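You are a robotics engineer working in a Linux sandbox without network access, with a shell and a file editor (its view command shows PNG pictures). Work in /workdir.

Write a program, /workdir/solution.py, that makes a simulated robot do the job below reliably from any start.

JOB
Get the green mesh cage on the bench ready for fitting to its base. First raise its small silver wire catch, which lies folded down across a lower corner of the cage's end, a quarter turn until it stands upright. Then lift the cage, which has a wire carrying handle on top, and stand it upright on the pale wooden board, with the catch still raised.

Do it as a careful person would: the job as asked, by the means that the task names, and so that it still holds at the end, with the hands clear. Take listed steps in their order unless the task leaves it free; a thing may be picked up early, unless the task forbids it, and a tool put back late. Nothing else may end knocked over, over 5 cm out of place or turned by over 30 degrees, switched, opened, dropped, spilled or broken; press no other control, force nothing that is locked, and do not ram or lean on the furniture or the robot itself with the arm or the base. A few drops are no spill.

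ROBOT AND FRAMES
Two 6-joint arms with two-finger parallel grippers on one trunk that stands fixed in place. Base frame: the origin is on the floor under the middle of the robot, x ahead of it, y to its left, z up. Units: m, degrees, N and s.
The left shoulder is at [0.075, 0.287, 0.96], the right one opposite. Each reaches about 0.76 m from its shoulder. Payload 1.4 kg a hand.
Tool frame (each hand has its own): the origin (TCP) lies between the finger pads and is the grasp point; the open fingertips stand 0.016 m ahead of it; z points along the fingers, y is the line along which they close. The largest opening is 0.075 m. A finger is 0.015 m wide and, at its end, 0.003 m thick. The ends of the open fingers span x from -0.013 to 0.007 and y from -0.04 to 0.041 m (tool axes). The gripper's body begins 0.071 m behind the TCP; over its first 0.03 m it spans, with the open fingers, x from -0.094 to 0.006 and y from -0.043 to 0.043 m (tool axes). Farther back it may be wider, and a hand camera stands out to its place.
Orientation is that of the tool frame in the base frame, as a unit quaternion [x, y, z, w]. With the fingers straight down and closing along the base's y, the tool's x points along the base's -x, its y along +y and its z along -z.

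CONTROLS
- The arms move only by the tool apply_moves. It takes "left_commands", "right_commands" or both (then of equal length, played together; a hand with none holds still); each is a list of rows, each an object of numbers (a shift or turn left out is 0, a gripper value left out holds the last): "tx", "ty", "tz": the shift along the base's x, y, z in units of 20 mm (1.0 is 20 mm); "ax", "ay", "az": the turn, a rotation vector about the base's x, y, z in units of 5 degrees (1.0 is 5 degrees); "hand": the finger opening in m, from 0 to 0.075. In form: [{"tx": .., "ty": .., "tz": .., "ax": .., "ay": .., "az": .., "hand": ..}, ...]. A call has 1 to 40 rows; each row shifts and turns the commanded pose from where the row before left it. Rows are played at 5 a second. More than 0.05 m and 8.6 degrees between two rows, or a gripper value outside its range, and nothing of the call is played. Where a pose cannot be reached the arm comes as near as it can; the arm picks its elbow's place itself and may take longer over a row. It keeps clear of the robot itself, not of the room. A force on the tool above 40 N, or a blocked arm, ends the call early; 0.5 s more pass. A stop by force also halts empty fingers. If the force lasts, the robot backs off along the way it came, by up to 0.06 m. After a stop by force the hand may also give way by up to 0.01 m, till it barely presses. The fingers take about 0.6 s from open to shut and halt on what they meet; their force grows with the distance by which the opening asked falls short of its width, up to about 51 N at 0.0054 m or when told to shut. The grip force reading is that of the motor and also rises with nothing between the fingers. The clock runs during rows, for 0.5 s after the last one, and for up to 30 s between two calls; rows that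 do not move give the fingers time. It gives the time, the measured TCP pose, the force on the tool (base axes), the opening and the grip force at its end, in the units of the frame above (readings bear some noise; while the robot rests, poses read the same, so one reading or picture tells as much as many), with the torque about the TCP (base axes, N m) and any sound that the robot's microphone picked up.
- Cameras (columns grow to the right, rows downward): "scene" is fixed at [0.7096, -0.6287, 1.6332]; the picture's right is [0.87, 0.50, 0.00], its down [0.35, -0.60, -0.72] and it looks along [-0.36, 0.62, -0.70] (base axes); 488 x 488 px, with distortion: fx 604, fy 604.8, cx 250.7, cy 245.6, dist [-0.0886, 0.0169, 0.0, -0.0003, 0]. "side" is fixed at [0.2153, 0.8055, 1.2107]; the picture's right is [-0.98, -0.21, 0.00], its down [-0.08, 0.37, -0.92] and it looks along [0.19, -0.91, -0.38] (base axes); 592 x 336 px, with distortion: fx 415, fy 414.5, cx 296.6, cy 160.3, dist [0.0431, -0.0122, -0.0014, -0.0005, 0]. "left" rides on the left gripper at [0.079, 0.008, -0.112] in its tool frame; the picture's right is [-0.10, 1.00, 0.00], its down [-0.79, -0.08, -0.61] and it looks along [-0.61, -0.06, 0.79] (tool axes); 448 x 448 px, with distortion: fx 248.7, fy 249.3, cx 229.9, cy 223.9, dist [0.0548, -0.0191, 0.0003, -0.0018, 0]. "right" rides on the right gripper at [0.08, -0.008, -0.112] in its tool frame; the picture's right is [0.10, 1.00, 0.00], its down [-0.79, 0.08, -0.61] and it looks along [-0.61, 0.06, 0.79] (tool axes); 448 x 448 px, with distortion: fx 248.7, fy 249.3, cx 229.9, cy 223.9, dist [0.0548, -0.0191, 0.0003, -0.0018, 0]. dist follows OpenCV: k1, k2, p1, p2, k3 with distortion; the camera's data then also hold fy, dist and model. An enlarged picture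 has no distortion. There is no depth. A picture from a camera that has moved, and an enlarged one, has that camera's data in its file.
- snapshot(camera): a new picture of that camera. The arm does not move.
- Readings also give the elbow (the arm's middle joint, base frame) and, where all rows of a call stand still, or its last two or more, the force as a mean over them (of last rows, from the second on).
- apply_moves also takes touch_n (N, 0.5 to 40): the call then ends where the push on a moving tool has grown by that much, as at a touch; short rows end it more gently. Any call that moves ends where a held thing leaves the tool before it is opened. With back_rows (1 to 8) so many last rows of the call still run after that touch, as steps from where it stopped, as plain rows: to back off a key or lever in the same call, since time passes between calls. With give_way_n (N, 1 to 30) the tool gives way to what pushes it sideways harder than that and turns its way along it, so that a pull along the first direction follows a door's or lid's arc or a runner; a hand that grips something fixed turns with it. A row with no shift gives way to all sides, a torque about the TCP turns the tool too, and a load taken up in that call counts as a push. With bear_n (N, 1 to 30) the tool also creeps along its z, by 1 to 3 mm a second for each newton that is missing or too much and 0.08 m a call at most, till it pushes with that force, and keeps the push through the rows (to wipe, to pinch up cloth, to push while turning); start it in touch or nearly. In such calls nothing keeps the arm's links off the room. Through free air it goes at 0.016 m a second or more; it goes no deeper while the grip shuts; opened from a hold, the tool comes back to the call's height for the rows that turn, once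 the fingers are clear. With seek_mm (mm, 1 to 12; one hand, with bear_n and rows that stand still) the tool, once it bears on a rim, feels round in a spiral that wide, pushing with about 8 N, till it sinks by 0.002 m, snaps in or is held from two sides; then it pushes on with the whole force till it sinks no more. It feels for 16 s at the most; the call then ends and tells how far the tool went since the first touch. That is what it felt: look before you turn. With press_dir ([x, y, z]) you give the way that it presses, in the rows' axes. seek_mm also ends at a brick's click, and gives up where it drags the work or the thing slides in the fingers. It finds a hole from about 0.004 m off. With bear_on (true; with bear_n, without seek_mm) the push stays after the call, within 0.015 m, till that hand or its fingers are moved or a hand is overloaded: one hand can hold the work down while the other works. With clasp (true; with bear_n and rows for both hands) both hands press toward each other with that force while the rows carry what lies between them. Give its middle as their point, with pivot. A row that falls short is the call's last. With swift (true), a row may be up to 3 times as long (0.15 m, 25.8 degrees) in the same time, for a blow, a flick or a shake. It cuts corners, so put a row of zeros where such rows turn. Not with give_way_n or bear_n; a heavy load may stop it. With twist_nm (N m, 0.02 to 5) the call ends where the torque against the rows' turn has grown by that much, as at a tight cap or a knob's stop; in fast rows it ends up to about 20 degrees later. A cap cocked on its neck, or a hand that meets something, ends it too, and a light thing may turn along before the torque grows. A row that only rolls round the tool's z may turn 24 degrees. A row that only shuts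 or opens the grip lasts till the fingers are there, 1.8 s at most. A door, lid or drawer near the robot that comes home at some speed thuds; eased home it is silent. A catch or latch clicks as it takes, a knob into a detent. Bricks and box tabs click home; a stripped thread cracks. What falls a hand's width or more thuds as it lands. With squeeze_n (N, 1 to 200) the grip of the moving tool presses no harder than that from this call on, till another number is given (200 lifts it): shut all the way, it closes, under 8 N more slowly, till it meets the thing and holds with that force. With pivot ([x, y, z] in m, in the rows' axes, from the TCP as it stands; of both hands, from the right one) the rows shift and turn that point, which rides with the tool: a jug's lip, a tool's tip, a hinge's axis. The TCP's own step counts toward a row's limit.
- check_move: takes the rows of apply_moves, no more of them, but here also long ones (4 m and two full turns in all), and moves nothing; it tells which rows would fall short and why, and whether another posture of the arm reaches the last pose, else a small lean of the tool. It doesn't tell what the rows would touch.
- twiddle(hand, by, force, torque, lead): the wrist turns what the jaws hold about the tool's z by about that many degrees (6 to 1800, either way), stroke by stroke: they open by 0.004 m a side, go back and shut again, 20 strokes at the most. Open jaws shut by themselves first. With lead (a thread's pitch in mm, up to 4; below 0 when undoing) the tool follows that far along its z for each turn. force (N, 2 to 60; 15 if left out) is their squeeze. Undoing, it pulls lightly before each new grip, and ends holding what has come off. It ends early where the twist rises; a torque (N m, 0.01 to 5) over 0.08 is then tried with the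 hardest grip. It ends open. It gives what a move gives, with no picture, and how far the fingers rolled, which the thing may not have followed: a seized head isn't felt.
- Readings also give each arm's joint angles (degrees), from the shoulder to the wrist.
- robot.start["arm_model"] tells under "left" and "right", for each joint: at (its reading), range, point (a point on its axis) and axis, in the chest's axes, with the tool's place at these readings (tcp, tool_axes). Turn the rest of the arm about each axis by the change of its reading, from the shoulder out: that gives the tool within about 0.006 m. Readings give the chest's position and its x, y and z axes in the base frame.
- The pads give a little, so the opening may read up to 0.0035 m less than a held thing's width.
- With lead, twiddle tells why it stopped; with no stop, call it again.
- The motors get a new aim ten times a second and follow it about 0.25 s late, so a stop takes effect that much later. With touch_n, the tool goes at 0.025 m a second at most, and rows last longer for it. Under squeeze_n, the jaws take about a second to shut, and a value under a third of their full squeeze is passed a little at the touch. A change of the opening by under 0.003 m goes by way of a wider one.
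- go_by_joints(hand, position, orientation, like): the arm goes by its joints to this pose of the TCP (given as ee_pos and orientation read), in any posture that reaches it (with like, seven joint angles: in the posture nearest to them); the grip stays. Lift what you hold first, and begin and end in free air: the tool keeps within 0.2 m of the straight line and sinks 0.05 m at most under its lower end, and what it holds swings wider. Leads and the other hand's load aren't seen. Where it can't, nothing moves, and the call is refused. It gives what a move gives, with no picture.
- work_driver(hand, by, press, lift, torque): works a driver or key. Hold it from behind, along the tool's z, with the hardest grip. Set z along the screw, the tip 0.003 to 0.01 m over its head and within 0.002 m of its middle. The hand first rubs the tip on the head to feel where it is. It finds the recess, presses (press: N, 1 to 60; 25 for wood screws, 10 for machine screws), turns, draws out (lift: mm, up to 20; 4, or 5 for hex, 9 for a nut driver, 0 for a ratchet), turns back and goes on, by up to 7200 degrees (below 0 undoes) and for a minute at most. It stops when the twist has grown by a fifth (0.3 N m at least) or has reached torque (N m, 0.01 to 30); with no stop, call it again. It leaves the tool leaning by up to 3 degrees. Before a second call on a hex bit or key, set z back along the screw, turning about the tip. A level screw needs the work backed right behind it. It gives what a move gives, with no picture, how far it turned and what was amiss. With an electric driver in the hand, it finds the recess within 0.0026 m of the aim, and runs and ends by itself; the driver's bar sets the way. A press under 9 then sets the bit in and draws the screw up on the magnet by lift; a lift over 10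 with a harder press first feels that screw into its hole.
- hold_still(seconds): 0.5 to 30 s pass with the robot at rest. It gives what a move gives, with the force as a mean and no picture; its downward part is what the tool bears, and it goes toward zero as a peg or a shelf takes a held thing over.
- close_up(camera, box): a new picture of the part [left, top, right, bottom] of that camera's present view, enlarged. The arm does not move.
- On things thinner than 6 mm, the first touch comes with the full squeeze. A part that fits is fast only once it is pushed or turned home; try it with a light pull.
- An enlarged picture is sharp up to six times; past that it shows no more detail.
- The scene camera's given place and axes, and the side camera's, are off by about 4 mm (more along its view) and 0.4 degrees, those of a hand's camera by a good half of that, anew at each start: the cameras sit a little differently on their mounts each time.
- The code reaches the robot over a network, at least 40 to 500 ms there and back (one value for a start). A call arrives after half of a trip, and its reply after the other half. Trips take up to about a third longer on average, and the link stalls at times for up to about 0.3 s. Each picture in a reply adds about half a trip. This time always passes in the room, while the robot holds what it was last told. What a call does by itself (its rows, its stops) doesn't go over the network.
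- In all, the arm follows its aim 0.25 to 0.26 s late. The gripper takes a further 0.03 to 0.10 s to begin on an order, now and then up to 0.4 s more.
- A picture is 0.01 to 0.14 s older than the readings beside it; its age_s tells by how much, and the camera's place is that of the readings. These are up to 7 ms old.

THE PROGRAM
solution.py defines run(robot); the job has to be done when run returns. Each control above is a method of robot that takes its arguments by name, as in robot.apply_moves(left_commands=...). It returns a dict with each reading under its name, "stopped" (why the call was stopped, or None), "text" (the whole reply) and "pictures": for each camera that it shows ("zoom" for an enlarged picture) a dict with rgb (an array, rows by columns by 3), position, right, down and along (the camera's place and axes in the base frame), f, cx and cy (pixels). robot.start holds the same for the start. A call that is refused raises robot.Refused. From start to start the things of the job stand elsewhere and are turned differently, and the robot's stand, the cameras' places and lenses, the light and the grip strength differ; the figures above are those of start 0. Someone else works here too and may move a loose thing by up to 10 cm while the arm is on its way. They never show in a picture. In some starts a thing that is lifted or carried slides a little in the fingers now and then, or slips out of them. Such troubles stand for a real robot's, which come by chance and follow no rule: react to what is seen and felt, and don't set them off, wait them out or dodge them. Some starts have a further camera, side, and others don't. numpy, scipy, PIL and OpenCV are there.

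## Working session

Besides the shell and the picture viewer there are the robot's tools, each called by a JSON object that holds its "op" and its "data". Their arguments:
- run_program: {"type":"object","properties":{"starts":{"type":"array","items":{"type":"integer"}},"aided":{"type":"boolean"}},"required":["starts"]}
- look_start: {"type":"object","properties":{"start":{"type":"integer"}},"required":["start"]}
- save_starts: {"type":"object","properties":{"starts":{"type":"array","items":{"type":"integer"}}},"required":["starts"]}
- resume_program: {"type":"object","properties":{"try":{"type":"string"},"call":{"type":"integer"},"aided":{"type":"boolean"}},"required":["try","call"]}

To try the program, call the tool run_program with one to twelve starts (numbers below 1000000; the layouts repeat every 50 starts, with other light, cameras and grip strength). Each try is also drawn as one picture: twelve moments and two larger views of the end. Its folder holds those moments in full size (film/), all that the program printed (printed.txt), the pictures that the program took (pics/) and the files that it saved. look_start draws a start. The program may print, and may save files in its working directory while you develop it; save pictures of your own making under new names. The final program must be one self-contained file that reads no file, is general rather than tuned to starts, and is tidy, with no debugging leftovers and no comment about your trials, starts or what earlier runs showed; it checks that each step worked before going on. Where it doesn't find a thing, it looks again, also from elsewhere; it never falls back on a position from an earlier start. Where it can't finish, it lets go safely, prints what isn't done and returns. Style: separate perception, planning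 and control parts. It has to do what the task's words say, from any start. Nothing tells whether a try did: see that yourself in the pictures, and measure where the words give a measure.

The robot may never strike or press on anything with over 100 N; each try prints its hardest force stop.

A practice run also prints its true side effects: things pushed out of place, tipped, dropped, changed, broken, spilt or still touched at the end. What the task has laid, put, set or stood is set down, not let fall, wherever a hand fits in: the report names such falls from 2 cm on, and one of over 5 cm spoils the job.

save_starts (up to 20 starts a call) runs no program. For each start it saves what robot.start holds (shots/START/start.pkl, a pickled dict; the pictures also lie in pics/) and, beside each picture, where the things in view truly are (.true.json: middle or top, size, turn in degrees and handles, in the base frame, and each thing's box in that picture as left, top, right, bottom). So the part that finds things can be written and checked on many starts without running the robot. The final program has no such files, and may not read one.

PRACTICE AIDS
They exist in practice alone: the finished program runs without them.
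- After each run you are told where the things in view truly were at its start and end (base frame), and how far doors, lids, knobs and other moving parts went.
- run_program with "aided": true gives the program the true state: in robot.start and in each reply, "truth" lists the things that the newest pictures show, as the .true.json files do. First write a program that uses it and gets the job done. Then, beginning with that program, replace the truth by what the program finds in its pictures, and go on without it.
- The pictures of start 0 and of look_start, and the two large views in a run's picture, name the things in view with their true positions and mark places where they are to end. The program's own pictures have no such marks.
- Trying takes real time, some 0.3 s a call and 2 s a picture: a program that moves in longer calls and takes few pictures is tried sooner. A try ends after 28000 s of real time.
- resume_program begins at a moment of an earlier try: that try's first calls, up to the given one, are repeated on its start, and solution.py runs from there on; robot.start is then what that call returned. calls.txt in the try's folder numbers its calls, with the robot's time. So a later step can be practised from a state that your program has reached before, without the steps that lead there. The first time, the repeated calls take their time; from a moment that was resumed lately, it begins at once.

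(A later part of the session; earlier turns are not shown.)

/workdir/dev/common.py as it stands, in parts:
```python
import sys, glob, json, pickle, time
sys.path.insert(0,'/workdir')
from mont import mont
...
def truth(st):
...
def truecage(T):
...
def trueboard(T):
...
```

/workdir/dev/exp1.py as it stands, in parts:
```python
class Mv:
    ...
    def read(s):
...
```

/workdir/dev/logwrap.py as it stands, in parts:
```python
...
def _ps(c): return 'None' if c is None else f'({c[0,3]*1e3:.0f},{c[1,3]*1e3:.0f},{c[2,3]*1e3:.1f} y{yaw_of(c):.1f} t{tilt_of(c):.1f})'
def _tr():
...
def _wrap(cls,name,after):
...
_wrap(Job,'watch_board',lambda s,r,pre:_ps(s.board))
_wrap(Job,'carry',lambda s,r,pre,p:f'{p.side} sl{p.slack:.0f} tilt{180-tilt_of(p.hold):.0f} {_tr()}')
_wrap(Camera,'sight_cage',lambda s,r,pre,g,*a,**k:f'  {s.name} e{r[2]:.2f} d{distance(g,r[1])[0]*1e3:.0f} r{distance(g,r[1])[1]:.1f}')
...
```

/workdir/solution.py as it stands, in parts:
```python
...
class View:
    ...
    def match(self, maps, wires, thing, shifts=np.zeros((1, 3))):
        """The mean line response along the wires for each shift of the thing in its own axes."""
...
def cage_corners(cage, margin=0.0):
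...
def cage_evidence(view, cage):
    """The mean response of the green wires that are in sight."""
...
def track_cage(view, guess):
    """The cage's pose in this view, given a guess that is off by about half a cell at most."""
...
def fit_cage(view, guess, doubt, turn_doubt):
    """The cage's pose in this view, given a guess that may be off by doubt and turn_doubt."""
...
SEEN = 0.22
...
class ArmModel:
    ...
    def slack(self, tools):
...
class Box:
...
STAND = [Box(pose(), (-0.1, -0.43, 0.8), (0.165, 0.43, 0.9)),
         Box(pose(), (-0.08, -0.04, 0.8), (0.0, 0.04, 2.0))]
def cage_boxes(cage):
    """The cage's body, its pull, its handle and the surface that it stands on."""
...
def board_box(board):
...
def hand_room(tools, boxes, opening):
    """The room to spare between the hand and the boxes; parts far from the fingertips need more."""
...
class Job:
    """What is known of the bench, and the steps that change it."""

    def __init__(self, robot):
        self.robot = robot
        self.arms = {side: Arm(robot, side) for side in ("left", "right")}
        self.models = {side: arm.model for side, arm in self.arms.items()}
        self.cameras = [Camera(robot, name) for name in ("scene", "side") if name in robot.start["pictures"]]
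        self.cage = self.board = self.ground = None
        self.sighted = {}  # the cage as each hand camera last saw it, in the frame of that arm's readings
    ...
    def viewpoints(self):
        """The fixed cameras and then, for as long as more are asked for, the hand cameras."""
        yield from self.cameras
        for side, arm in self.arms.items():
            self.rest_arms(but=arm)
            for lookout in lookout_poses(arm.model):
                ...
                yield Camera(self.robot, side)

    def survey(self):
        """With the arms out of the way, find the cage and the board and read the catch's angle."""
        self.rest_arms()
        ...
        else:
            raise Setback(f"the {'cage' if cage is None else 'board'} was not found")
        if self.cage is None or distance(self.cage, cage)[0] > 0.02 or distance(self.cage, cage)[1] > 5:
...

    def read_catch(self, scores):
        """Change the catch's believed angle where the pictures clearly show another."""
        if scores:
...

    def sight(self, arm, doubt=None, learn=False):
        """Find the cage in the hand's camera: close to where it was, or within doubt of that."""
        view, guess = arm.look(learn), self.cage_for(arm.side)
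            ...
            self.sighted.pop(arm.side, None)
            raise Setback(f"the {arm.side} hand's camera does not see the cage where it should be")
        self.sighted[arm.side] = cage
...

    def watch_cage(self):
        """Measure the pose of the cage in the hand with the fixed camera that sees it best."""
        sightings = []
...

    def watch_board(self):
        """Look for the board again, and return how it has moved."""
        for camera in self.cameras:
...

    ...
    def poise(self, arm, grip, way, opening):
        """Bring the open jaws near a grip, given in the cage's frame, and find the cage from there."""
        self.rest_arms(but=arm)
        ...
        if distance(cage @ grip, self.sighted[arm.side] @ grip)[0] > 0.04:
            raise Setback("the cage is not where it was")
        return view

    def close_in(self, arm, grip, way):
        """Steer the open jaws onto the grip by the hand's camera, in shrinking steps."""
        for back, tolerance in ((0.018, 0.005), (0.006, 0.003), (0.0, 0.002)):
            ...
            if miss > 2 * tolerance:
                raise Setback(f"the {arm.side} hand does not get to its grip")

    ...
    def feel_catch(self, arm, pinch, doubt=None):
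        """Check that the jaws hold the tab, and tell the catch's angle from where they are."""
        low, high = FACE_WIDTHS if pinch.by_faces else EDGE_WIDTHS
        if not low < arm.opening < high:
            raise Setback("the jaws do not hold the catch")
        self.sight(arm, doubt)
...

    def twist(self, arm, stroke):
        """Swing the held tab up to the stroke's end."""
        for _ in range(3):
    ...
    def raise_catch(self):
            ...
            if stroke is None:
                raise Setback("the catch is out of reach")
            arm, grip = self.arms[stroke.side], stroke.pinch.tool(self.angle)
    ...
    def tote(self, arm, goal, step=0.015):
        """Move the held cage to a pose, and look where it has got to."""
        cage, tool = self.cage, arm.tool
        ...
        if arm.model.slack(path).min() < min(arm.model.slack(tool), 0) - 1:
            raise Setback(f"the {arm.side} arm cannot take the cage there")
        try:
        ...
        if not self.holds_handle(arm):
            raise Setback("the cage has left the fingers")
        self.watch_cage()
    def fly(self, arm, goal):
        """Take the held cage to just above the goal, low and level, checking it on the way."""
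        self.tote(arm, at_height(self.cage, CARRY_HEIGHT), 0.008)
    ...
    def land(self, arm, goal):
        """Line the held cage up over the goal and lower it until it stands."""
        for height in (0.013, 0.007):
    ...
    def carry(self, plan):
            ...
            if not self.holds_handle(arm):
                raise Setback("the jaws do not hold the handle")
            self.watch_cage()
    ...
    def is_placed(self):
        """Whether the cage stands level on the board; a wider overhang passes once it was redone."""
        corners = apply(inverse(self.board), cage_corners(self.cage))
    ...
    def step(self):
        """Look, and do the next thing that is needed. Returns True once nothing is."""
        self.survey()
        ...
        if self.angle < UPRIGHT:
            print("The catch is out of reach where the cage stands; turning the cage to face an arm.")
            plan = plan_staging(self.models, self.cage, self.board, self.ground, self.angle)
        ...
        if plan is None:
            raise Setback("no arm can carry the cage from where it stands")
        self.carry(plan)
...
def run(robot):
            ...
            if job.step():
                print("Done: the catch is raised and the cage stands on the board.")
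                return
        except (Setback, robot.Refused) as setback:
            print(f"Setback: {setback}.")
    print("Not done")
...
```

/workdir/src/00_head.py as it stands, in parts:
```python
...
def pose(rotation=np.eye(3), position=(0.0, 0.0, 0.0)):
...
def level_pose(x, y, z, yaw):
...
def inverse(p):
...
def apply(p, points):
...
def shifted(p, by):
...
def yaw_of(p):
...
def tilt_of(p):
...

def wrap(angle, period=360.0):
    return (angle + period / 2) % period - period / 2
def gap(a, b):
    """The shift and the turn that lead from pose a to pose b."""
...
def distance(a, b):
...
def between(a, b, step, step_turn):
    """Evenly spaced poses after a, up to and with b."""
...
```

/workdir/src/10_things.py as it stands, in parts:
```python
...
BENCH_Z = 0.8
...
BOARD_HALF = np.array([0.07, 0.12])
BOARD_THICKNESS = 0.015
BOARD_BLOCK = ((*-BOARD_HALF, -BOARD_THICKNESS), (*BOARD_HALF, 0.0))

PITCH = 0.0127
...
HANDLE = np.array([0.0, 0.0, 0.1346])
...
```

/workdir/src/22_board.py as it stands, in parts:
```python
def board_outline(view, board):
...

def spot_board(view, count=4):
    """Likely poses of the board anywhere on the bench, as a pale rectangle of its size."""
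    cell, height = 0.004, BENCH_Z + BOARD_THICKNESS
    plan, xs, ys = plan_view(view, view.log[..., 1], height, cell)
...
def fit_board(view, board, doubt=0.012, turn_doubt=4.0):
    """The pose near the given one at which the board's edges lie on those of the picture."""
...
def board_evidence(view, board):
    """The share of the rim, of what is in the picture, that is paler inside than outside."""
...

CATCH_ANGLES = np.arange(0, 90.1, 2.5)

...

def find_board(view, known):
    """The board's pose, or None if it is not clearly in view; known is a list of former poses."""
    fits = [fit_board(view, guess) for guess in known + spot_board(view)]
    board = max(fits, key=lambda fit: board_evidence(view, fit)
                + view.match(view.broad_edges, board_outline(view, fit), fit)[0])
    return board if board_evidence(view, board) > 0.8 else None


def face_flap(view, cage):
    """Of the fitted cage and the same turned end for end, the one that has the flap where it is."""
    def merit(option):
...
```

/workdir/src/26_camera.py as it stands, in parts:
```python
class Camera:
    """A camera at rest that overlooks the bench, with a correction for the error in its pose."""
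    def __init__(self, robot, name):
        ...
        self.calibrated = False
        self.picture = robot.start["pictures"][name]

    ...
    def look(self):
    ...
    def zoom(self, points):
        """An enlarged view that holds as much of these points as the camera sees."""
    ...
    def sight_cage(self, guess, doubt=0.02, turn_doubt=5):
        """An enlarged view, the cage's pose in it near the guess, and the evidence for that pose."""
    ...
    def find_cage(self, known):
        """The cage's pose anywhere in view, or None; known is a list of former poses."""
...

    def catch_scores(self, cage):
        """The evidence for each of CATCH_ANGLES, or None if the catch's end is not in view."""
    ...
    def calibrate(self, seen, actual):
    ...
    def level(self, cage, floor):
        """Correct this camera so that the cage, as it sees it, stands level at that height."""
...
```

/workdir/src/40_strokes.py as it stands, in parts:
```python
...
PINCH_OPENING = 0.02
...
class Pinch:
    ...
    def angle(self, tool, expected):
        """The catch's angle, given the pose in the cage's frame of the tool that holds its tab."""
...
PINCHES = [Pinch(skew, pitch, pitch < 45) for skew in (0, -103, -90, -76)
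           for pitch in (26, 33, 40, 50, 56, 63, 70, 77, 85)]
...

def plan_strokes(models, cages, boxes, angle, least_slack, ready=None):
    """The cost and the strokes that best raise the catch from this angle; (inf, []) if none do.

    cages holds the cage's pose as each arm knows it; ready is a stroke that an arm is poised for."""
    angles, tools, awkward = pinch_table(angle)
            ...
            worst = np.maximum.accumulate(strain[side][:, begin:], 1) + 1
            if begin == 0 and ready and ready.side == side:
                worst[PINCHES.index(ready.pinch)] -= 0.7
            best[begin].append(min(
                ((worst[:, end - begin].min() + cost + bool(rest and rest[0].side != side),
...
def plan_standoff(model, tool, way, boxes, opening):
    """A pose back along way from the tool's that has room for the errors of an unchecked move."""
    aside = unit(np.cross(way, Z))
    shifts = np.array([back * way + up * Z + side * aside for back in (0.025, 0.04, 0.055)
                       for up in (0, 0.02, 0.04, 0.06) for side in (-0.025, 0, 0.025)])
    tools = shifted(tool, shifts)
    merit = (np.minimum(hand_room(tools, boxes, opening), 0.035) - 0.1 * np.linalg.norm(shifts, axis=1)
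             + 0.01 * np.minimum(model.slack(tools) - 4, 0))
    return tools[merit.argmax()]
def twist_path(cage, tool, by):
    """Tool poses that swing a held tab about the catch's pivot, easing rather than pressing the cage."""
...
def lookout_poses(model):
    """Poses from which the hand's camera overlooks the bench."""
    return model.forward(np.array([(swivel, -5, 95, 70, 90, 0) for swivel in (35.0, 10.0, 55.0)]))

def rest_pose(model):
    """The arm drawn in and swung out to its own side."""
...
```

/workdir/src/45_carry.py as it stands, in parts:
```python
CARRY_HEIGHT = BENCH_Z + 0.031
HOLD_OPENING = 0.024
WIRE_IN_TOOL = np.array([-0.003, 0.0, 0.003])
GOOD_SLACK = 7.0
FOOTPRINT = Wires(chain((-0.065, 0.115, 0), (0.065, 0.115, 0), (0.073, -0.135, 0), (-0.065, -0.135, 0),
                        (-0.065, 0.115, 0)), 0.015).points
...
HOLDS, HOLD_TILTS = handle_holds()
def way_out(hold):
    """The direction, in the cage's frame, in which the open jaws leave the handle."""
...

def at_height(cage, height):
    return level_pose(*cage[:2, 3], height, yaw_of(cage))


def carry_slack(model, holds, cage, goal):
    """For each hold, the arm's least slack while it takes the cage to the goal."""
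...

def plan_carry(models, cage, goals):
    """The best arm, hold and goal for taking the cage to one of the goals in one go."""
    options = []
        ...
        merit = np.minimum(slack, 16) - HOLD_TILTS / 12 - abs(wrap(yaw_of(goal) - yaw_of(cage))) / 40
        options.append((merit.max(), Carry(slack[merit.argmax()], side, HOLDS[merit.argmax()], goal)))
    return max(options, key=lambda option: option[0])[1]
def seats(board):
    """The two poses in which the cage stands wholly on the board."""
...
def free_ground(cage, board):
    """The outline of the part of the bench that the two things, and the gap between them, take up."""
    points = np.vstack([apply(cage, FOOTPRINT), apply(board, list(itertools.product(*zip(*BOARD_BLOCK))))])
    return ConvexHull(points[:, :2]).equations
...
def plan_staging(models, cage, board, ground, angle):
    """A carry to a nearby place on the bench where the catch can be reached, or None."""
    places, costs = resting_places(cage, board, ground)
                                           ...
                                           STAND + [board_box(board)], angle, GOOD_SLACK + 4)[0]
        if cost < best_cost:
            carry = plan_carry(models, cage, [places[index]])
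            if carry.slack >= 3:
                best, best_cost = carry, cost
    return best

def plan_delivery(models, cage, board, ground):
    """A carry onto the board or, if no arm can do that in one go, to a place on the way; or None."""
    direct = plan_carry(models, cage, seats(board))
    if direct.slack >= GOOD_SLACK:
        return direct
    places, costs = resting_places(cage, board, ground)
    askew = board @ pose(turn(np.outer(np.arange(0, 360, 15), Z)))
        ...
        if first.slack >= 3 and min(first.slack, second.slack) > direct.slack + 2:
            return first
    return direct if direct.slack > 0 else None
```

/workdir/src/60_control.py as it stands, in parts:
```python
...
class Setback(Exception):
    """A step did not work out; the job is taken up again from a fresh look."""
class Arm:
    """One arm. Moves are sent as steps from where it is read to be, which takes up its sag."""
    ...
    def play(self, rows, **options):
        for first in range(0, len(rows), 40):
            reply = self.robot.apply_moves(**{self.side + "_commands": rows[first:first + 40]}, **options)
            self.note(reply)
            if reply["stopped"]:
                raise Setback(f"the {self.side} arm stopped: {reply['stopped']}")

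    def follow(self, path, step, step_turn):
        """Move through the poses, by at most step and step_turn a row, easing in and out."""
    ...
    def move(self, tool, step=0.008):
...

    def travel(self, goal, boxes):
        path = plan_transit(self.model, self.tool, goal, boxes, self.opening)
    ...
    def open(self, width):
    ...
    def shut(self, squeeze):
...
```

```bash
cd /workdir && python - <<'E'
exec(open('/workdir/dev/common.py').read())
print([round(distance(truecage(truth(s)),trueboard(truth(s)))[0],2).item() for s in range(20)])
E
python - <<'E'
def sub(f,a,b):
    s=open(f).read(); assert s.count(a)==1,(f,a,s.count(a)); open(f,'w').write(s.replace(a,b))
import os; os.chdir('/workdir')
f='src/22_board.py'
sub(f,'''def find_board(view, known):
    """The board's pose, or None if it is not clearly in view; known is a list of former poses."""
    fits = [fit_board(view, guess) for guess in known + spot_board(view)]
    board = max(fits, key=lambda fit: board_evidence(view, fit)
                + view.match(view.broad_edges, board_outline(view, fit), fit)[0])
    return board if board_evidence(view, board) > 0.8 else None


''','')
sub(f,'''CATCH_ANGLES = np''','''def best_board(view, guesses):
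    """The best fit of the board near any of the guesses."""
    return max((fit_board(view, guess) for guess in guesses),
               key=lambda fit: max(board_evidence(view, fit), 0.7)
               + view.match(view.broad_edges, board_outline(view, fit), fit)[0])


CATCH_ANGLES = np''')
f='src/26_camera.py'
sub(f,'''    def catch_scores(self, cage):''','''    def sight_board(self, guesses):
        """The board's pose near one of the guesses, and the evidence for it, from an enlarged view."""
        view = self.zoom(np.vstack([apply(guess, 1.4 * BOARD_CORNERS) for guess in guesses]))
        board = best_board(view, guesses)
        return board, board_evidence(view, board)

    def find_board(self, near, radius):
        """The bare board's pose within radius of a pose, in the last picture; or None."""
        whole = self.view(self.picture)
        guess = best_board(whole, [spot for spot in spot_board(whole) if distance(spot, near)[0] < radius]
                           + [at_height(near, BOARD_TOP)])
        board, evidence = self.sight_board([guess])
        return board if max(evidence, board_evidence(whole, board)) > 0.8 else None

    def catch_scores(self, cage):''')
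f='src/10_things.py'
sub(f,'''BOARD_BLOCK = ((*-BOARD_HALF, -BOARD_THICKNESS), (*BOARD_HALF, 0.0))
''','''BOARD_TOP = BENCH_Z + BOARD_THICKNESS
BOARD_BLOCK = ((*-BOARD_HALF, -BOARD_THICKNESS), (*BOARD_HALF, 0.0))
BOARD_CORNERS = np.array(list(itertools.product(*zip(*BOARD_BLOCK))))
''')
sub('src/22_board.py','cell, height = 0.004, BENCH_Z + BOARD_THICKNESS','cell, height = 0.004, BOARD_TOP')
sub('src/22_board.py','def spot_board(view, count=4)','def spot_board(view, count=6)')
f='src/45_carry.py'
sub(f,'''def at_height(cage, height):
    return level_pose(*cage[:2, 3], height, yaw_of(cage))


''','')
sub('src/00_head.py','''def wrap(angle''','''def at_height(p, height):
    return level_pose(*p[:2, 3], height, yaw_of(p))


def wrap(angle''')
sub(f,'''apply(board, list(itertools.product(*zip(*BOARD_BLOCK))))])''','''apply(board, BOARD_CORNERS)])''')
sub(f,'''def plan_carry(models, cage, goals):
    """The best arm, hold and goal for taking the cage to one of the goals in one go."""''','''def plan_carry(models, cage, goals, failed=()):
    """The best arm, hold and goal for taking the cage to one of the goals in one go.

    Holds like those of the failed carries are less welcome."""''')
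sub(f,'''        options.append((merit.max()''','''        for carry in failed:
            merit -= (carry.side == side) * 2 * np.maximum(1 - np.linalg.norm(HOLDS - carry.hold, axis=(1, 2)), 0)
        options.append((merit.max()''')
sub(f,'''    """A carry to a nearby place on the bench where the catch can be reached, or None."""''','''    """A nearby place on the bench where the catch can be reached and the cage be taken, or None."""''')
sub(f,'''        if cost < best_cost:
            carry = plan_carry(models, cage, [places[index]])
            if carry.slack >= 3:
                best, best_cost = carry, cost
''','''        if cost < best_cost and plan_carry(models, cage, [places[index]]).slack >= 3:
            best, best_cost = places[index], cost
''')
sub(f,'''    """A carry onto the board or, if no arm can do that in one go, to a place on the way; or None."""''','''    """A seat on the board or, if no arm gets the cage there in one go, a place on the way; or None."""''')
sub(f,'''        return direct
''','''        return direct.goal
''')
sub(f,'''            return first
    return direct if''','''            return first.goal
    return direct.goal if''')
f='src/40_strokes.py'
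sub(f,'''least_slack, ready=None):''','''least_slack, ready=None, failed=()):''')
sub(f,'''    cages holds the cage's pose as each arm knows it; ready is a stroke that an arm is poised for."""''','''    cages holds the cage's pose as each arm knows it. To begin with, the stroke that an arm is
    ready for is more welcome, and those that have failed are less so."""''')
sub(f,'''            if begin == 0 and ready and ready.side == side:
                worst[PINCHES.index(ready.pinch)] -= 0.7
''','''            for stroke, bias in [(ready, -0.7)] + [(stroke, 0.3) for stroke in failed]:
                if begin == 0 and stroke and stroke.side == side:
                    worst[PINCHES.index(stroke.pinch)] += bias
''')
sub(f,'''    """A pose back along way from the tool's that has room for the errors of an unchecked move."""''','''    """A pose back along way from the tool's, with a view from above and room for an unchecked move."""''')
sub(f,'''for up in (0, 0.02, 0.04, 0.06) for''','''for up in (0, 0.025, 0.05, 0.07, 0.09) for''')
sub(f,'''             + 0.01 * np.minimum(model.slack(tools) - 4, 0))''','''             + 0.3 * np.minimum(tools[:, 2, 3], BENCH_Z + 0.125) + 0.01 * np.minimum(model.slack(tools), 4))''')
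sub(f,'(35.0, 10.0, 55.0)','(20.0, 45.0)')
E
cat > src/70_job.py <<'E'
UPRIGHT = 84.0
TAB_SQUEEZE, HANDLE_SQUEEZE = 12, 200
FACE_WIDTHS, EDGE_WIDTHS, HANDLE_WIDTHS = (0.0005, 0.0035), (0.005, 0.0095), (0.0006, 0.007)
BENCH_LAYER = Box(pose(), (0.2, -1, 0), (1, 1, BENCH_Z + 0.13))


class Job:
    """What is known of the bench, and the steps that change it."""

    def __init__(self, robot):
        self.robot = robot
        self.arms = {side: Arm(robot, side) for side in ("left", "right")}
        self.models = {side: arm.model for side, arm in self.arms.items()}
        self.cameras = [Camera(robot, name) for name in ("scene", "side") if name in robot.start["pictures"]]
        self.cage = self.board = self.ground = None
        self.sighted = {}  # the cage as each hand camera last saw it, in the frame of that arm's readings
        self.angle = 0.0
        self.failed_strokes, self.failed_carries = [], []
        self.deliveries = 0

    # ---------------------------------------------------------------- looking

    def cage_for(self, side):
        return self.sighted.get(side, self.cage)

    def obstacles(self, side):
        if self.cage is None:
            return STAND + [BENCH_LAYER]
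        return STAND + [board_box(self.board)] + cage_boxes(self.cage_for(side))

    def floor_under(self, cage):
        over = self.board is not None and (np.abs(apply(inverse(self.board), cage[:3, 3])[:2]) < BOARD_HALF).all()
        return BOARD_TOP if over else BENCH_Z

    def rest_arms(self, but=None):
        for side, arm in self.arms.items():
            if arm is not but and distance(arm.tool, rest_pose(arm.model))[0] > 0.04:
                arm.rise(BENCH_LAYER)
                arm.travel(rest_pose(arm.model), self.obstacles(side))

    def viewpoints(self):
        """The fixed cameras and then, for as long as more are asked for, the hand cameras."""
        yield from self.cameras
        for side, arm in self.arms.items():
            self.rest_arms(but=arm)
            for lookout in lookout_poses(arm.model):
                arm.travel(lookout, STAND + [BENCH_LAYER])
                yield Camera(self.robot, side)

    def locate_board(self, camera, cage):
        """The board's pose: under the cage if that stands raised, else bare; or None."""
        if self.board is None:
            return camera.find_board(cage, 0.5)
        if cage_corners(cage)[:, 2].min() > BOARD_TOP - 0.007:
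            return camera.sight_board([self.board, at_height(cage, BOARD_TOP)])[0]
        board = camera.find_board(self.board, 0.15)
        if board is None and board_box(self.board).distance(apply(cage, FOOTPRINT)).min() < 0.01:
            return camera.sight_board([self.board])[0]
        return board

    def survey(self):
        """With the arms out of the way, find the cage and the board and read the catch's angle."""
        self.rest_arms()
        cage = board = None
        scores = []
        for camera in self.viewpoints():
            found = camera.find_cage([known for known in (cage, self.cage) if known is not None][:1])
            if found is not None:
                if not camera.calibrated and cage is not None and distance(found, cage)[1] < 10:
                    camera.calibrate(found, cage)
                elif not camera.calibrated:
                    found = camera.level(found, self.floor_under(found))
                cage = found if cage is None else cage
                scores.append(camera.catch_scores(cage))
            if board is None and cage is not None:
                board = self.locate_board(camera, cage)
            if board is not None and camera not in self.cameras[:-1]:
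                break
        else:
            raise Setback(f"the {'cage' if cage is None else 'board'} was not found")
        if self.cage is None or distance(self.cage, cage)[0] > 0.02 or distance(self.cage, cage)[1] > 5:
            self.sighted = {}
        self.cage, self.board = cage, board
        if self.ground is None:
            self.ground = free_ground(cage, board)
        self.read_catch([score for score in scores if score is not None])
        self.rest_arms()

    def read_catch(self, scores):
        """Change the catch's believed angle where the pictures clearly show another."""
        if scores:
            total = np.mean(scores, 0)
            if total.max() > total[np.abs(CATCH_ANGLES - np.clip(self.angle, 0, 90)) <= 5].max() + 0.05:
                self.angle = CATCH_ANGLES[total.argmax()]

    def sight(self, arm, doubt=None, learn=False):
        """Find the cage in the hand's camera: close to where it was, or within doubt of that."""
        view, guess = arm.look(learn), self.cage_for(arm.side)
        cage = track_cage(view, guess)
        if doubt or cage_evidence(view, cage) < SEEN + 0.05:
            cage = max(cage, fit_cage(view, guess, doubt or 0.02, 7), key=lambda fit: cage_evidence(view, fit))
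        if cage_evidence(view, cage) < SEEN:
            self.sighted.pop(arm.side, None)
            raise Setback(f"the {arm.side} hand's camera does not see the cage where it should be")
        self.sighted[arm.side] = cage
        return view

    def watch_cage(self):
        """Measure the pose of the cage in the hand with the fixed camera that sees it best."""
        sightings = []
        for camera in self.cameras:
            if camera.calibrated and all(evidence < CLEARLY_SEEN for _, _, evidence in sightings):
                sightings.append(camera.sight_cage(self.cage))
        _, cage, evidence = max(sightings, key=lambda sighting: sighting[2], default=(None, None, 0))
        if evidence > SEEN:
            self.cage = cage

    def watch_board(self):
        """Look for the board again, and return how it has moved."""
        for camera in self.cameras:
            camera.look()
            board = camera.find_board(self.board, 0.15)
            if board is not None:
                board = min(seats(board), key=lambda seat: distance(seat, self.board)[1])
                motion, self.board = board @ inverse(self.board), board
                return motion
        return pose()

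    # ---------------------------------------------------------------- reaching

    def poise(self, arm, grip, way, opening):
        """Bring the open jaws near a grip, given in the cage's frame, and find the cage from there."""
        self.rest_arms(but=arm)
        if arm.opening > 0.05:
            arm.look(learn=True)
        arm.open(opening)
        cage, boxes = self.cage_for(arm.side), self.obstacles(arm.side)
        arm.travel(plan_standoff(arm.model, cage @ grip, cage[:3, :3] @ way, boxes, opening), boxes)
        view = self.sight(arm, doubt=0.03, learn=True)
        if distance(cage @ grip, self.sighted[arm.side] @ grip)[0] > 0.04:
            raise Setback("the cage is not where it was")
        return view

    def close_in(self, arm, grip, way):
        """Steer the open jaws onto the grip by the hand's camera, in shrinking steps."""
        on_the_way = between(inverse(self.sighted[arm.side]) @ arm.tool, shifted(grip, 0.018 * way), 0.05, 10)
        stops = [(target, 0.02) for target in on_the_way[:-1]]
        stops += [(on_the_way[-1], 0.005), (shifted(grip, 0.006 * way), 0.003), (grip, 0.002)]
        for target, tolerance in stops:
            for _ in range(5):
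                arm.move(self.sighted[arm.side] @ target, min(2 * tolerance, 0.012))
                self.sight(arm, learn=tolerance > 0.004)
                miss = np.abs(gap(target, inverse(self.sighted[arm.side]) @ arm.tool)[0]).max()
                if miss < tolerance:
                    break
            if miss > 2 * tolerance:
                raise Setback(f"the {arm.side} hand does not get to its grip")

    def let_go(self, arm, way, opening):
        arm.open(opening)
        arm.move(shifted(arm.tool, self.cage_for(arm.side)[:3, :3] @ way * 0.025))

    # ---------------------------------------------------------------- the catch

    def next_stroke(self, least_slack, ready=None):
        strokes = plan_strokes(self.models, {side: self.cage_for(side) for side in self.arms},
                               STAND + [board_box(self.board)], self.angle, least_slack, ready,
                               self.failed_strokes)[1]
        return strokes[0] if strokes else None

    def feel_catch(self, arm, pinch, doubt=None):
        """Check that the jaws hold the tab, and tell the catch's angle from where they are."""
        low, high = FACE_WIDTHS if pinch.by_faces else EDGE_WIDTHS
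        if not low < arm.opening < high:
            raise Setback("the jaws do not hold the catch")
        self.sight(arm, doubt)
        self.angle = pinch.angle(inverse(self.sighted[arm.side]) @ arm.tool, self.angle)

    def twist(self, arm, stroke):
        """Swing the held tab up to the stroke's end."""
        for _ in range(3):
            path = twist_path(self.sighted[arm.side], arm.tool, stroke.end - self.angle)
            path = path[np.minimum.accumulate(arm.model.slack(path)) > 0]
            if not len(path):
                break
            self.angle += gap(arm.tool, path[-1])[1] @ self.sighted[arm.side][:3, 1]
            arm.follow(path, 0.004, 4)
            self.feel_catch(arm, stroke.pinch, doubt=0.015)
            if self.angle > stroke.end - 5:
                break

    def make_stroke(self, arm, stroke):
        try:
            self.close_in(arm, stroke.pinch.tool(self.angle), -Y)
            arm.shut(TAB_SQUEEZE)
            self.feel_catch(arm, stroke.pinch)
            self.twist(arm, stroke)
        finally:
            self.let_go(arm, -Y, PINCH_OPENING)

    def raise_catch(self):
        """Raise the catch stroke by stroke, planning anew whenever a hand camera has had a look."""
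        ready = None
        for _ in range(10):
            stroke = self.next_stroke(2.0, ready)
            if stroke is None:
                raise Setback("the catch is out of reach")
            arm = self.arms[stroke.side]
            try:
                if ready and (ready.side, ready.pinch) == (stroke.side, stroke.pinch):
                    self.make_stroke(arm, stroke)
                    ready = None
                else:
                    view = self.poise(arm, stroke.pinch.tool(self.angle), -Y, PINCH_OPENING)
                    self.read_catch([catch_scores(view, self.sighted[arm.side])])
                    ready = stroke
            except Setback:
                self.failed_strokes.append(stroke)
                raise
            if self.angle >= UPRIGHT:
                return

    # ---------------------------------------------------------------- carrying

    def holds_handle(self, arm):
        return HANDLE_WIDTHS[0] < arm.opening < HANDLE_WIDTHS[1]

    def tote(self, arm, goal, step=0.015):
        """Move the held cage to a pose, and look where it has got to."""
        cage, tool = self.cage, arm.tool
        offset = apply(tool, WIRE_IN_TOOL) - apply(cage, HANDLE)
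        hold = inverse(shifted(cage, offset)) @ tool
        path = shifted(np.array(between(cage, goal, 0.01, 3)), offset) @ hold
        if arm.model.slack(path).min() < min(arm.model.slack(tool), 0) - 1:
            raise Setback(f"the {arm.side} arm cannot take the cage there")
        try:
            arm.follow(path, step, 4)
        finally:
            self.cage = shifted(arm.tool @ inverse(hold), -offset)
        if not self.holds_handle(arm):
            raise Setback("the cage has left the fingers")
        self.watch_cage()

    def fly(self, arm, goal):
        """Take the held cage to just above the goal, low and level, checking it on the way."""
        self.tote(arm, at_height(self.cage, CARRY_HEIGHT + LOAD_SAG), 0.008)
        for station in between(at_height(self.cage, CARRY_HEIGHT), at_height(goal, CARRY_HEIGHT), 0.1, 30):
            if cage_corners(self.cage)[:, 2].min() < CARRY_HEIGHT - 0.008:
                self.tote(arm, at_height(self.cage, CARRY_HEIGHT + LOAD_SAG), 0.008)
            self.tote(arm, station)

    def land(self, arm, goal):
        """Line the held cage up over the goal and lower it until it stands."""
        for height in (0.013, 0.007):
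            for _ in range(4):
                self.tote(arm, shifted(goal, height * Z), 0.005)
                if np.abs(cage_corners(self.cage) - cage_corners(goal))[:, :2].max() < height / 2:
                    break
        for _ in range(4):
            self.tote(arm, at_height(self.cage, goal[2, 3] - 0.002), 0.003)
            if self.cage[2, 3] < goal[2, 3] + 0.002:
                break

    def deliver(self, arm, goal):
        """Take the held cage to the goal, which moves along with the board if it lies on that."""
        follows_board = self.floor_under(goal) > BENCH_Z
        for _ in range(3):
            self.fly(arm, goal)
            motion = self.watch_board()
            goal = motion @ goal if follows_board else goal
            if np.linalg.norm((goal - self.cage)[:2, 3]) < 0.03:
                break
        self.land(arm, goal)

    def put_back(self, arm, origin):
        """Set the held cage down where it came from or, failing that, where it is."""
        try:
            self.deliver(arm, origin)
        except Setback:
            if self.holds_handle(arm):
                arm.move(shifted(arm.tool, (self.floor_under(self.cage) - self.cage[2, 3]) * Z), 0.003)

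    def carry(self, goal):
        """Take the cage by its handle and stand it at the goal."""
        plan = plan_carry(self.models, self.cage, [goal], self.failed_carries)
        arm, way, origin = self.arms[plan.side], way_out(plan.hold), self.cage
        try:
            self.poise(arm, plan.hold, way, HOLD_OPENING)
            self.close_in(arm, plan.hold, way)
            arm.shut(HANDLE_SQUEEZE)
            if not self.holds_handle(arm):
                raise Setback("the jaws do not hold the handle")
            self.watch_cage()
            self.sighted = {}
            self.deliver(arm, goal)
        except Setback:
            self.failed_carries.append(plan)
            if self.holds_handle(arm):
                self.put_back(arm, origin)
            raise
        finally:
            self.let_go(arm, way, HOLD_OPENING)

    # ---------------------------------------------------------------- the whole

    def is_placed(self):
        """Whether the cage stands level on the board; a wider overhang passes once it was redone."""
        if self.cage is None:
            return False
        corners = apply(inverse(self.board), cage_corners(self.cage))
        overhang = (np.abs(corners[:, :2]) - BOARD_HALF).max()
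        return (tilt_of(self.cage) < 2.5 and corners[:, 2].min() > -0.008
                and overhang < (0.003 if self.deliveries < 3 else 0.012))

    def step(self):
        """Look, and do the next thing that is needed. Returns True once nothing is."""
        self.survey()
        if self.angle < UPRIGHT and self.next_stroke(4.5):
            self.raise_catch()
            return False
        if self.angle < UPRIGHT:
            print("The catch is out of reach where the cage stands; turning the cage to face an arm.")
            goal = plan_staging(self.models, self.cage, self.board, self.ground, self.angle)
        elif self.is_placed():
            return True
        else:
            goal = plan_delivery(self.models, self.cage, self.board, self.ground)
            self.deliveries += 1
        if goal is None:
            raise Setback("no arm can carry the cage from where it stands")
        self.carry(goal)
        return False

    def left_to_do(self):
        return ([] if self.angle >= UPRIGHT else ["the catch is not raised"]) + (
            [] if self.is_placed() else ["the cage does not stand on the board"])


def run(robot):
    job = Job(robot)
    for action in [job.step] * 16 + [job.survey]:
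        try:
            if action():
                break
        except Setback as setback:
            print(f"Setback: {setback}.")
    if job.left_to_do():
        print(f"Not done: {' and '.join(job.left_to_do())}.")
    else:
        print("Done: the catch is raised and the cage stands on the board.")
E
python - <<'E'
def sub(f,a,b):
    s=open(f).read(); assert s.count(a)==1,(f,a,s.count(a)); open(f,'w').write(s.replace(a,b))
f='/workdir/src/60_control.py'
sub(f,'''            reply = self.robot.apply_moves(**{self.side + "_commands": rows[first:first + 40]}, **options)
''','''            try:
                reply = self.robot.apply_moves(**{self.side + "_commands": rows[first:first + 40]}, **options)
            except self.robot.Refused as refusal:
                raise Setback(f"a move of the {self.side} arm was refused: {refusal}") from refusal
''')
sub(f,'''    def travel(self''','''    def rise(self, layer):
        """Draw the hand straight up out of a layer, as far as the arm goes that way."""
        path = shifted(self.tool, np.outer(np.arange(1, 16) * 0.01, Z))
        useful = ((hand_room(path, [layer], self.opening) < 0.01)
                  & (self.model.slack(path) > min(self.model.slack(self.tool) - 1, 3)))
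        if useful[0]:
            self.move(path[np.logical_and.accumulate(useful)][-1], 0.025)

    def travel(self''')
sub('/workdir/src/45_carry.py','HOLD_OPENING = 0.024\n','LOAD_SAG = 0.005\nHOLD_OPENING = 0.024\n')
f='/workdir/dev/logwrap.py'
sub(f,'''_wrap(Job,'carry',lambda s,r,pre,p:f'{p.side} sl{p.slack:.0f} tilt{180-tilt_of(p.hold):.0f} {_tr()}')''','''_wrap(Job,'carry',lambda s,r,pre,g:f'{_ps(g)} {_tr()}')
_wrap(Job,'poise',lambda s,r,pre,arm,grip,*a:f'{arm.side} z{np.round(grip[:3,2],2)} x{np.round(grip[:3,0],2)}')
_wrap(Camera,'sight_board',lambda s,r,pre,g:f'  {s.name} e{r[1]:.2f} {_ps(r[0])}')''')
E
cat src/*.py dev/logwrap.py > solution.py && python -c "import solution" && rm -f dbg.txt
```

```text
[0.34, 0.36, 0.36, 0.31, 0.27, 0.23, 0.25, 0.22, 0.24, 0.29, 0.27, 0.33, 0.23, 0.25, 0.32, 0.42, 0.27, 0.24, 0.25, 0.32]
```

{"op": "run_program", "data": {"starts": [6,0,1,2,3,4], "aided": true}}

```text
start 6: the program ran to its end; ended at 241 s after 121 calls; force stops 0; side effects: none; picture: runs/012_start6/film.png
truly, at the start (base frame, m): green cage catch middle [0.381, -0.093, 0.83], turned to -0.0 degrees (shut 0.0, open 90.0); mesh cage middle [0.474, -0.001, 0.869], turned -67.0 degrees; cage base board middle [0.438, 0.248, 0.807], turned -82.0 degrees; green cage flap middle [0.366, -0.043, 0.852], turned to -0.0 degrees (shut 0.0, open 230.0)
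truly, at the end (base frame, m): green cage catch middle [0.354, 0.362, 0.861], turned to 90.0 degrees (shut 0.0, open 90.0); mesh cage middle [0.435, 0.251, 0.884], turned -172.0 degrees; cage base board middle [0.438, 0.248, 0.807], turned -82.0 degrees; green cage flap middle [0.423, 0.366, 0.867], turned to 0.1 degrees (shut 0.0, open 230.0)
truly, parts that move: green cage catch turns from 0 (shut) to 90 (open) degrees: -0 at the start, -0 to 90 on the way, 90 at the end; green cage flap turns from 0 (shut) to 230 (open) degrees: -0 at the start, -0 to 0.2 on the way, 0.1 at the end; long-nose pliers handle turns from 0 (shut) to 30 (open) degrees: 0 at the start, 0 to 0 on the way, 0 at the end
Setback: the cage is not where it was.
Done: the catch is raised and the cage stands on the board.

start 0: the program ran to its end; ended at 334 s after 187 calls; force stops 0; side effects: none; picture: runs/012_start0/film.png
truly, at the start (base frame, m): green cage catch middle [0.431, -0.165, 0.83], turned to -0.0 degrees (shut 0.0, open 90.0); mesh cage middle [0.539, -0.091, 0.869], turned -77.0 degrees; cage base board middle [0.479, 0.251, 0.807], turned -89.0 degrees; green cage flap middle [0.425, -0.113, 0.852], turned to -0.0 degrees (shut 0.0, open 230.0)
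truly, at the end (base frame, m): green cage catch middle [0.55, 0.129, 0.861], turned to 90.0 degrees (shut 0.0, open 90.0); mesh cage middle [0.484, 0.249, 0.884], turned 1.0 degrees; cage base board middle [0.479, 0.251, 0.807], turned -89.0 degrees
truly, parts that move: green cage catch turns from 0 (shut) to 90 (open) degrees: -0 at the start, -0 to 90 on the way, 90 at the end; green cage flap turns from 0 (shut) to 230 (open) degrees: -0 at the start, -0 to 0.5 on the way, -0 at the end; long-nose pliers handle turns from 0 (shut) to 30 (open) degrees: 0 at the start, 0 to 0 on the way, 0 at the end
Setback: the right hand's camera does not see the cage where it should be.
Setback: the cage has left the fingers.
Done: the catch is raised and the cage stands on the board.

start 1: the program ran to its end; ended at 242 s after 132 calls; force stops 0; side effects: none; picture: runs/012_start1/film.png
truly, at the start (base frame, m): green cage catch middle [0.444, -0.251, 0.83], turned to -0.0 degrees (shut 0.0, open 90.0); mesh cage middle [0.415, -0.124, 0.869], turned -9.0 degrees; cage base board middle [0.426, 0.234, 0.807], turned -107.0 degrees; green cage flap middle [0.394, -0.238, 0.852], turned to -0.0 degrees (shut 0.0, open 230.0); bottle cap middle [0.689, -0.331, 0.995], turned -70.0 degrees; water bottle middle [0.689, -0.331, 0.899], turned -70.0 degrees; wire frame middle [0.713, -0.331, 0.808], turned -92.0 degrees; wire frame middle [0.717, -0.33, 0.812], turned -92.0 degrees; wire frame middle [0.713, -0.327, 0.801], turned -91.0 degrees; wire frame middle [0.721, -0.327, 0.81], turned -84.0 degrees; wire frame middle [0.723, -0.322, 0.814], turned -84.0 degrees; wire frame middle [0.718, -0.332, 0.805], turned -91.0 degrees; wire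 frame middle [0.72, -0.32, 0.803], turned -84.0 degrees; wire frame middle [0.725, -0.328, 0.807], turned -84.0 degrees
truly, at the end (base frame, m): green cage catch middle [0.457, 0.096, 0.861], turned to 90.0 degrees (shut 0.0, open 90.0); mesh cage middle [0.431, 0.231, 0.884], turned -17.0 degrees; cage base board middle [0.426, 0.234, 0.807], turned -107.0 degrees
truly, parts that move: green cage catch turns from 0 (shut) to 90 (open) degrees: -0 at the start, -0 to 90 on the way, 90 at the end; green cage flap turns from 0 (shut) to 230 (open) degrees: -0 at the start, -0 to 0.3 on the way, -0 at the end; long-nose pliers handle turns from 0 (shut) to 30 (open) degrees: 0 at the start, 0 to 0 on the way, 0 at the end
Done: the catch is raised and the cage stands on the board.

start 2: the program ran to its end; ended at 201 s after 103 calls; force stops 0; side effects: none; picture: runs/012_start2/film.png
truly, at the start (base frame, m): green cage catch middle [0.445, -0.167, 0.83], turned to -0.0 degrees (shut 0.0, open 90.0); mesh cage middle [0.391, -0.048, 0.869], turned 3.0 degrees; cage base board middle [0.461, 0.305, 0.807], turned 91.0 degrees; green cage flap middle [0.392, -0.164, 0.852], turned to -0.0 degrees (shut 0.0, open 230.0); bottle cap middle [0.689, -0.281, 0.995], turned -70.0 degrees; water bottle middle [0.689, -0.281, 0.899], turned -70.0 degrees; wire frame middle [0.713, -0.281, 0.808], turned -92.0 degrees; wire frame middle [0.717, -0.28, 0.812], turned -92.0 degrees; wire frame middle [0.713, -0.277, 0.801], turned -91.0 degrees
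truly, at the end (base frame, m): green cage catch middle [0.535, 0.183, 0.861], turned to 89.9 degrees (shut 0.0, open 90.0); mesh cage middle [0.469, 0.303, 0.884], turned 1.0 degrees; cage base board middle [0.461, 0.305, 0.807], turned 91.0 degrees
truly, parts that move: green cage catch turns from 0 (shut) to 90 (open) degrees: -0 at the start, -0 to 90 on the way, 89.9 at the end; green cage flap turns from 0 (shut) to 230 (open) degrees: -0 at the start, -0 to 0.1 on the way, -0 at the end; long-nose pliers handle turns from 0 (shut) to 30 (open) degrees: 0 at the start, 0 to 0 on the way, 0 at the end
Done: the catch is raised and the cage stands on the board.

start 3: the program ran to its end; ended at 1267 s after 464 calls; force stops 0; side effects: cage tipped; picture: runs/012_start3/film.png
truly, at the start (base frame, m): green cage catch middle [0.593, -0.088, 0.83], turned to -0.0 degrees (shut 0.0, open 90.0); mesh cage middle [0.464, -0.108, 0.869], turned 77.0 degrees; cage base board middle [0.357, 0.183, 0.807], turned -81.0 degrees; bottle cap middle [0.639, -0.331, 0.995], turned -70.0 degrees; water bottle middle [0.639, -0.331, 0.899], turned -70.0 degrees; green cage flap middle [0.576, -0.138, 0.852], turned to -0.0 degrees (shut 0.0, open 230.0)
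truly, at the end (base frame, m): green cage catch middle [0.43, 0.313, 0.808], turned to 89.7 degrees (shut 0.0, open 90.0); mesh cage middle [0.459, 0.193, 0.872], turned -171.0 degrees; cage base board middle [0.358, 0.183, 0.807], turned -81.0 degrees; green cage flap middle [0.435, 0.308, 0.876], turned to 0.0 degrees (shut 0.0, open 230.0)
truly, parts that move: green cage catch turns from 0 (shut) to 90 (open) degrees: -0 at the start, -0 to 90 on the way, 89.7 at the end; green cage flap turns from 0 (shut) to 230 (open) degrees: -0 at the start, -0 to 0.4 on the way, 0 at the end; long-nose pliers handle turns from 0 (shut) to 30 (open) degrees: 0 at the start, 0 to 0 on the way, 0 at the end
The catch is out of reach where the cage stands; turning the cage to face an arm.
Setback: the cage is not where it was.
The catch is out of reach where the cage stands; turning the cage to face an arm.
Setback: the right hand does not get to its grip.
The catch is out of reach where the cage stands; turning the cage to face an arm.
Setback: the right hand's camera does not see the cage where it should be.
The catch is out of reach where the cage stands; turning the cage to face an arm.
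Setback: the cage is not where it was.
The catch is out of reach where the cage stands; turning the cage to face an arm.
Setback: the right hand does not get to its grip.
The catch is out of reach where the cage stands; turning the cage to face an arm.
Setback: the right hand's camera does not see the cage where it should be.
The catch is out of reach where the cage stands; turning the cage to face an arm.
Setback: the left arm stopped: stopped in row 6 (left hand): the held thing left the tool; the commanded pose is now the measured one.
Setback: the cage was not found.
Setback: the cage was not found.
Setback: the cage was not found.
Setback: the cage was not found.
Setback: the cage was not found.
Setback: the cage was not found.
Setback: the cage was not found.
Not done: the cage does not stand on the board.

start 4: the program ran to its end; ended at 280 s after 116 calls; force stops 0; side effects: none; picture: runs/012_start4/film.png
truly, at the start (base frame, m): green cage catch middle [0.338, -0.043, 0.83], turned to -0.0 degrees (shut 0.0, open 90.0); mesh cage middle [0.38, -0.167, 0.869], turned 177.0 degrees; cage base board middle [0.429, 0.096, 0.807], turned -92.0 degrees; green cage flap middle [0.39, -0.051, 0.852], turned to -0.0 degrees (shut 0.0, open 230.0); bottle cap middle [0.689, -0.331, 0.995], turned -70.0 degrees
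truly, at the end (base frame, m): green cage catch middle [0.368, 0.221, 0.861], turned to 90.0 degrees (shut 0.0, open 90.0); mesh cage middle [0.429, 0.098, 0.884], turned 178.0 degrees; cage base board middle [0.429, 0.096, 0.807], turned -92.0 degrees
truly, parts that move: green cage catch turns from 0 (shut) to 90 (open) degrees: -0 at the start, -0 to 90 on the way, 90 at the end; green cage flap turns from 0 (shut) to 230 (open) degrees: -0 at the start, -0 to 0.5 on the way, -0 at the end; long-nose pliers handle turns from 0 (shut) to 30 (open) degrees: 0 at the start, 0 to 0 on the way, 0 at the end
Setback: the cage is not where it was.
Done: the catch is raised and the cage stands on the board.
```

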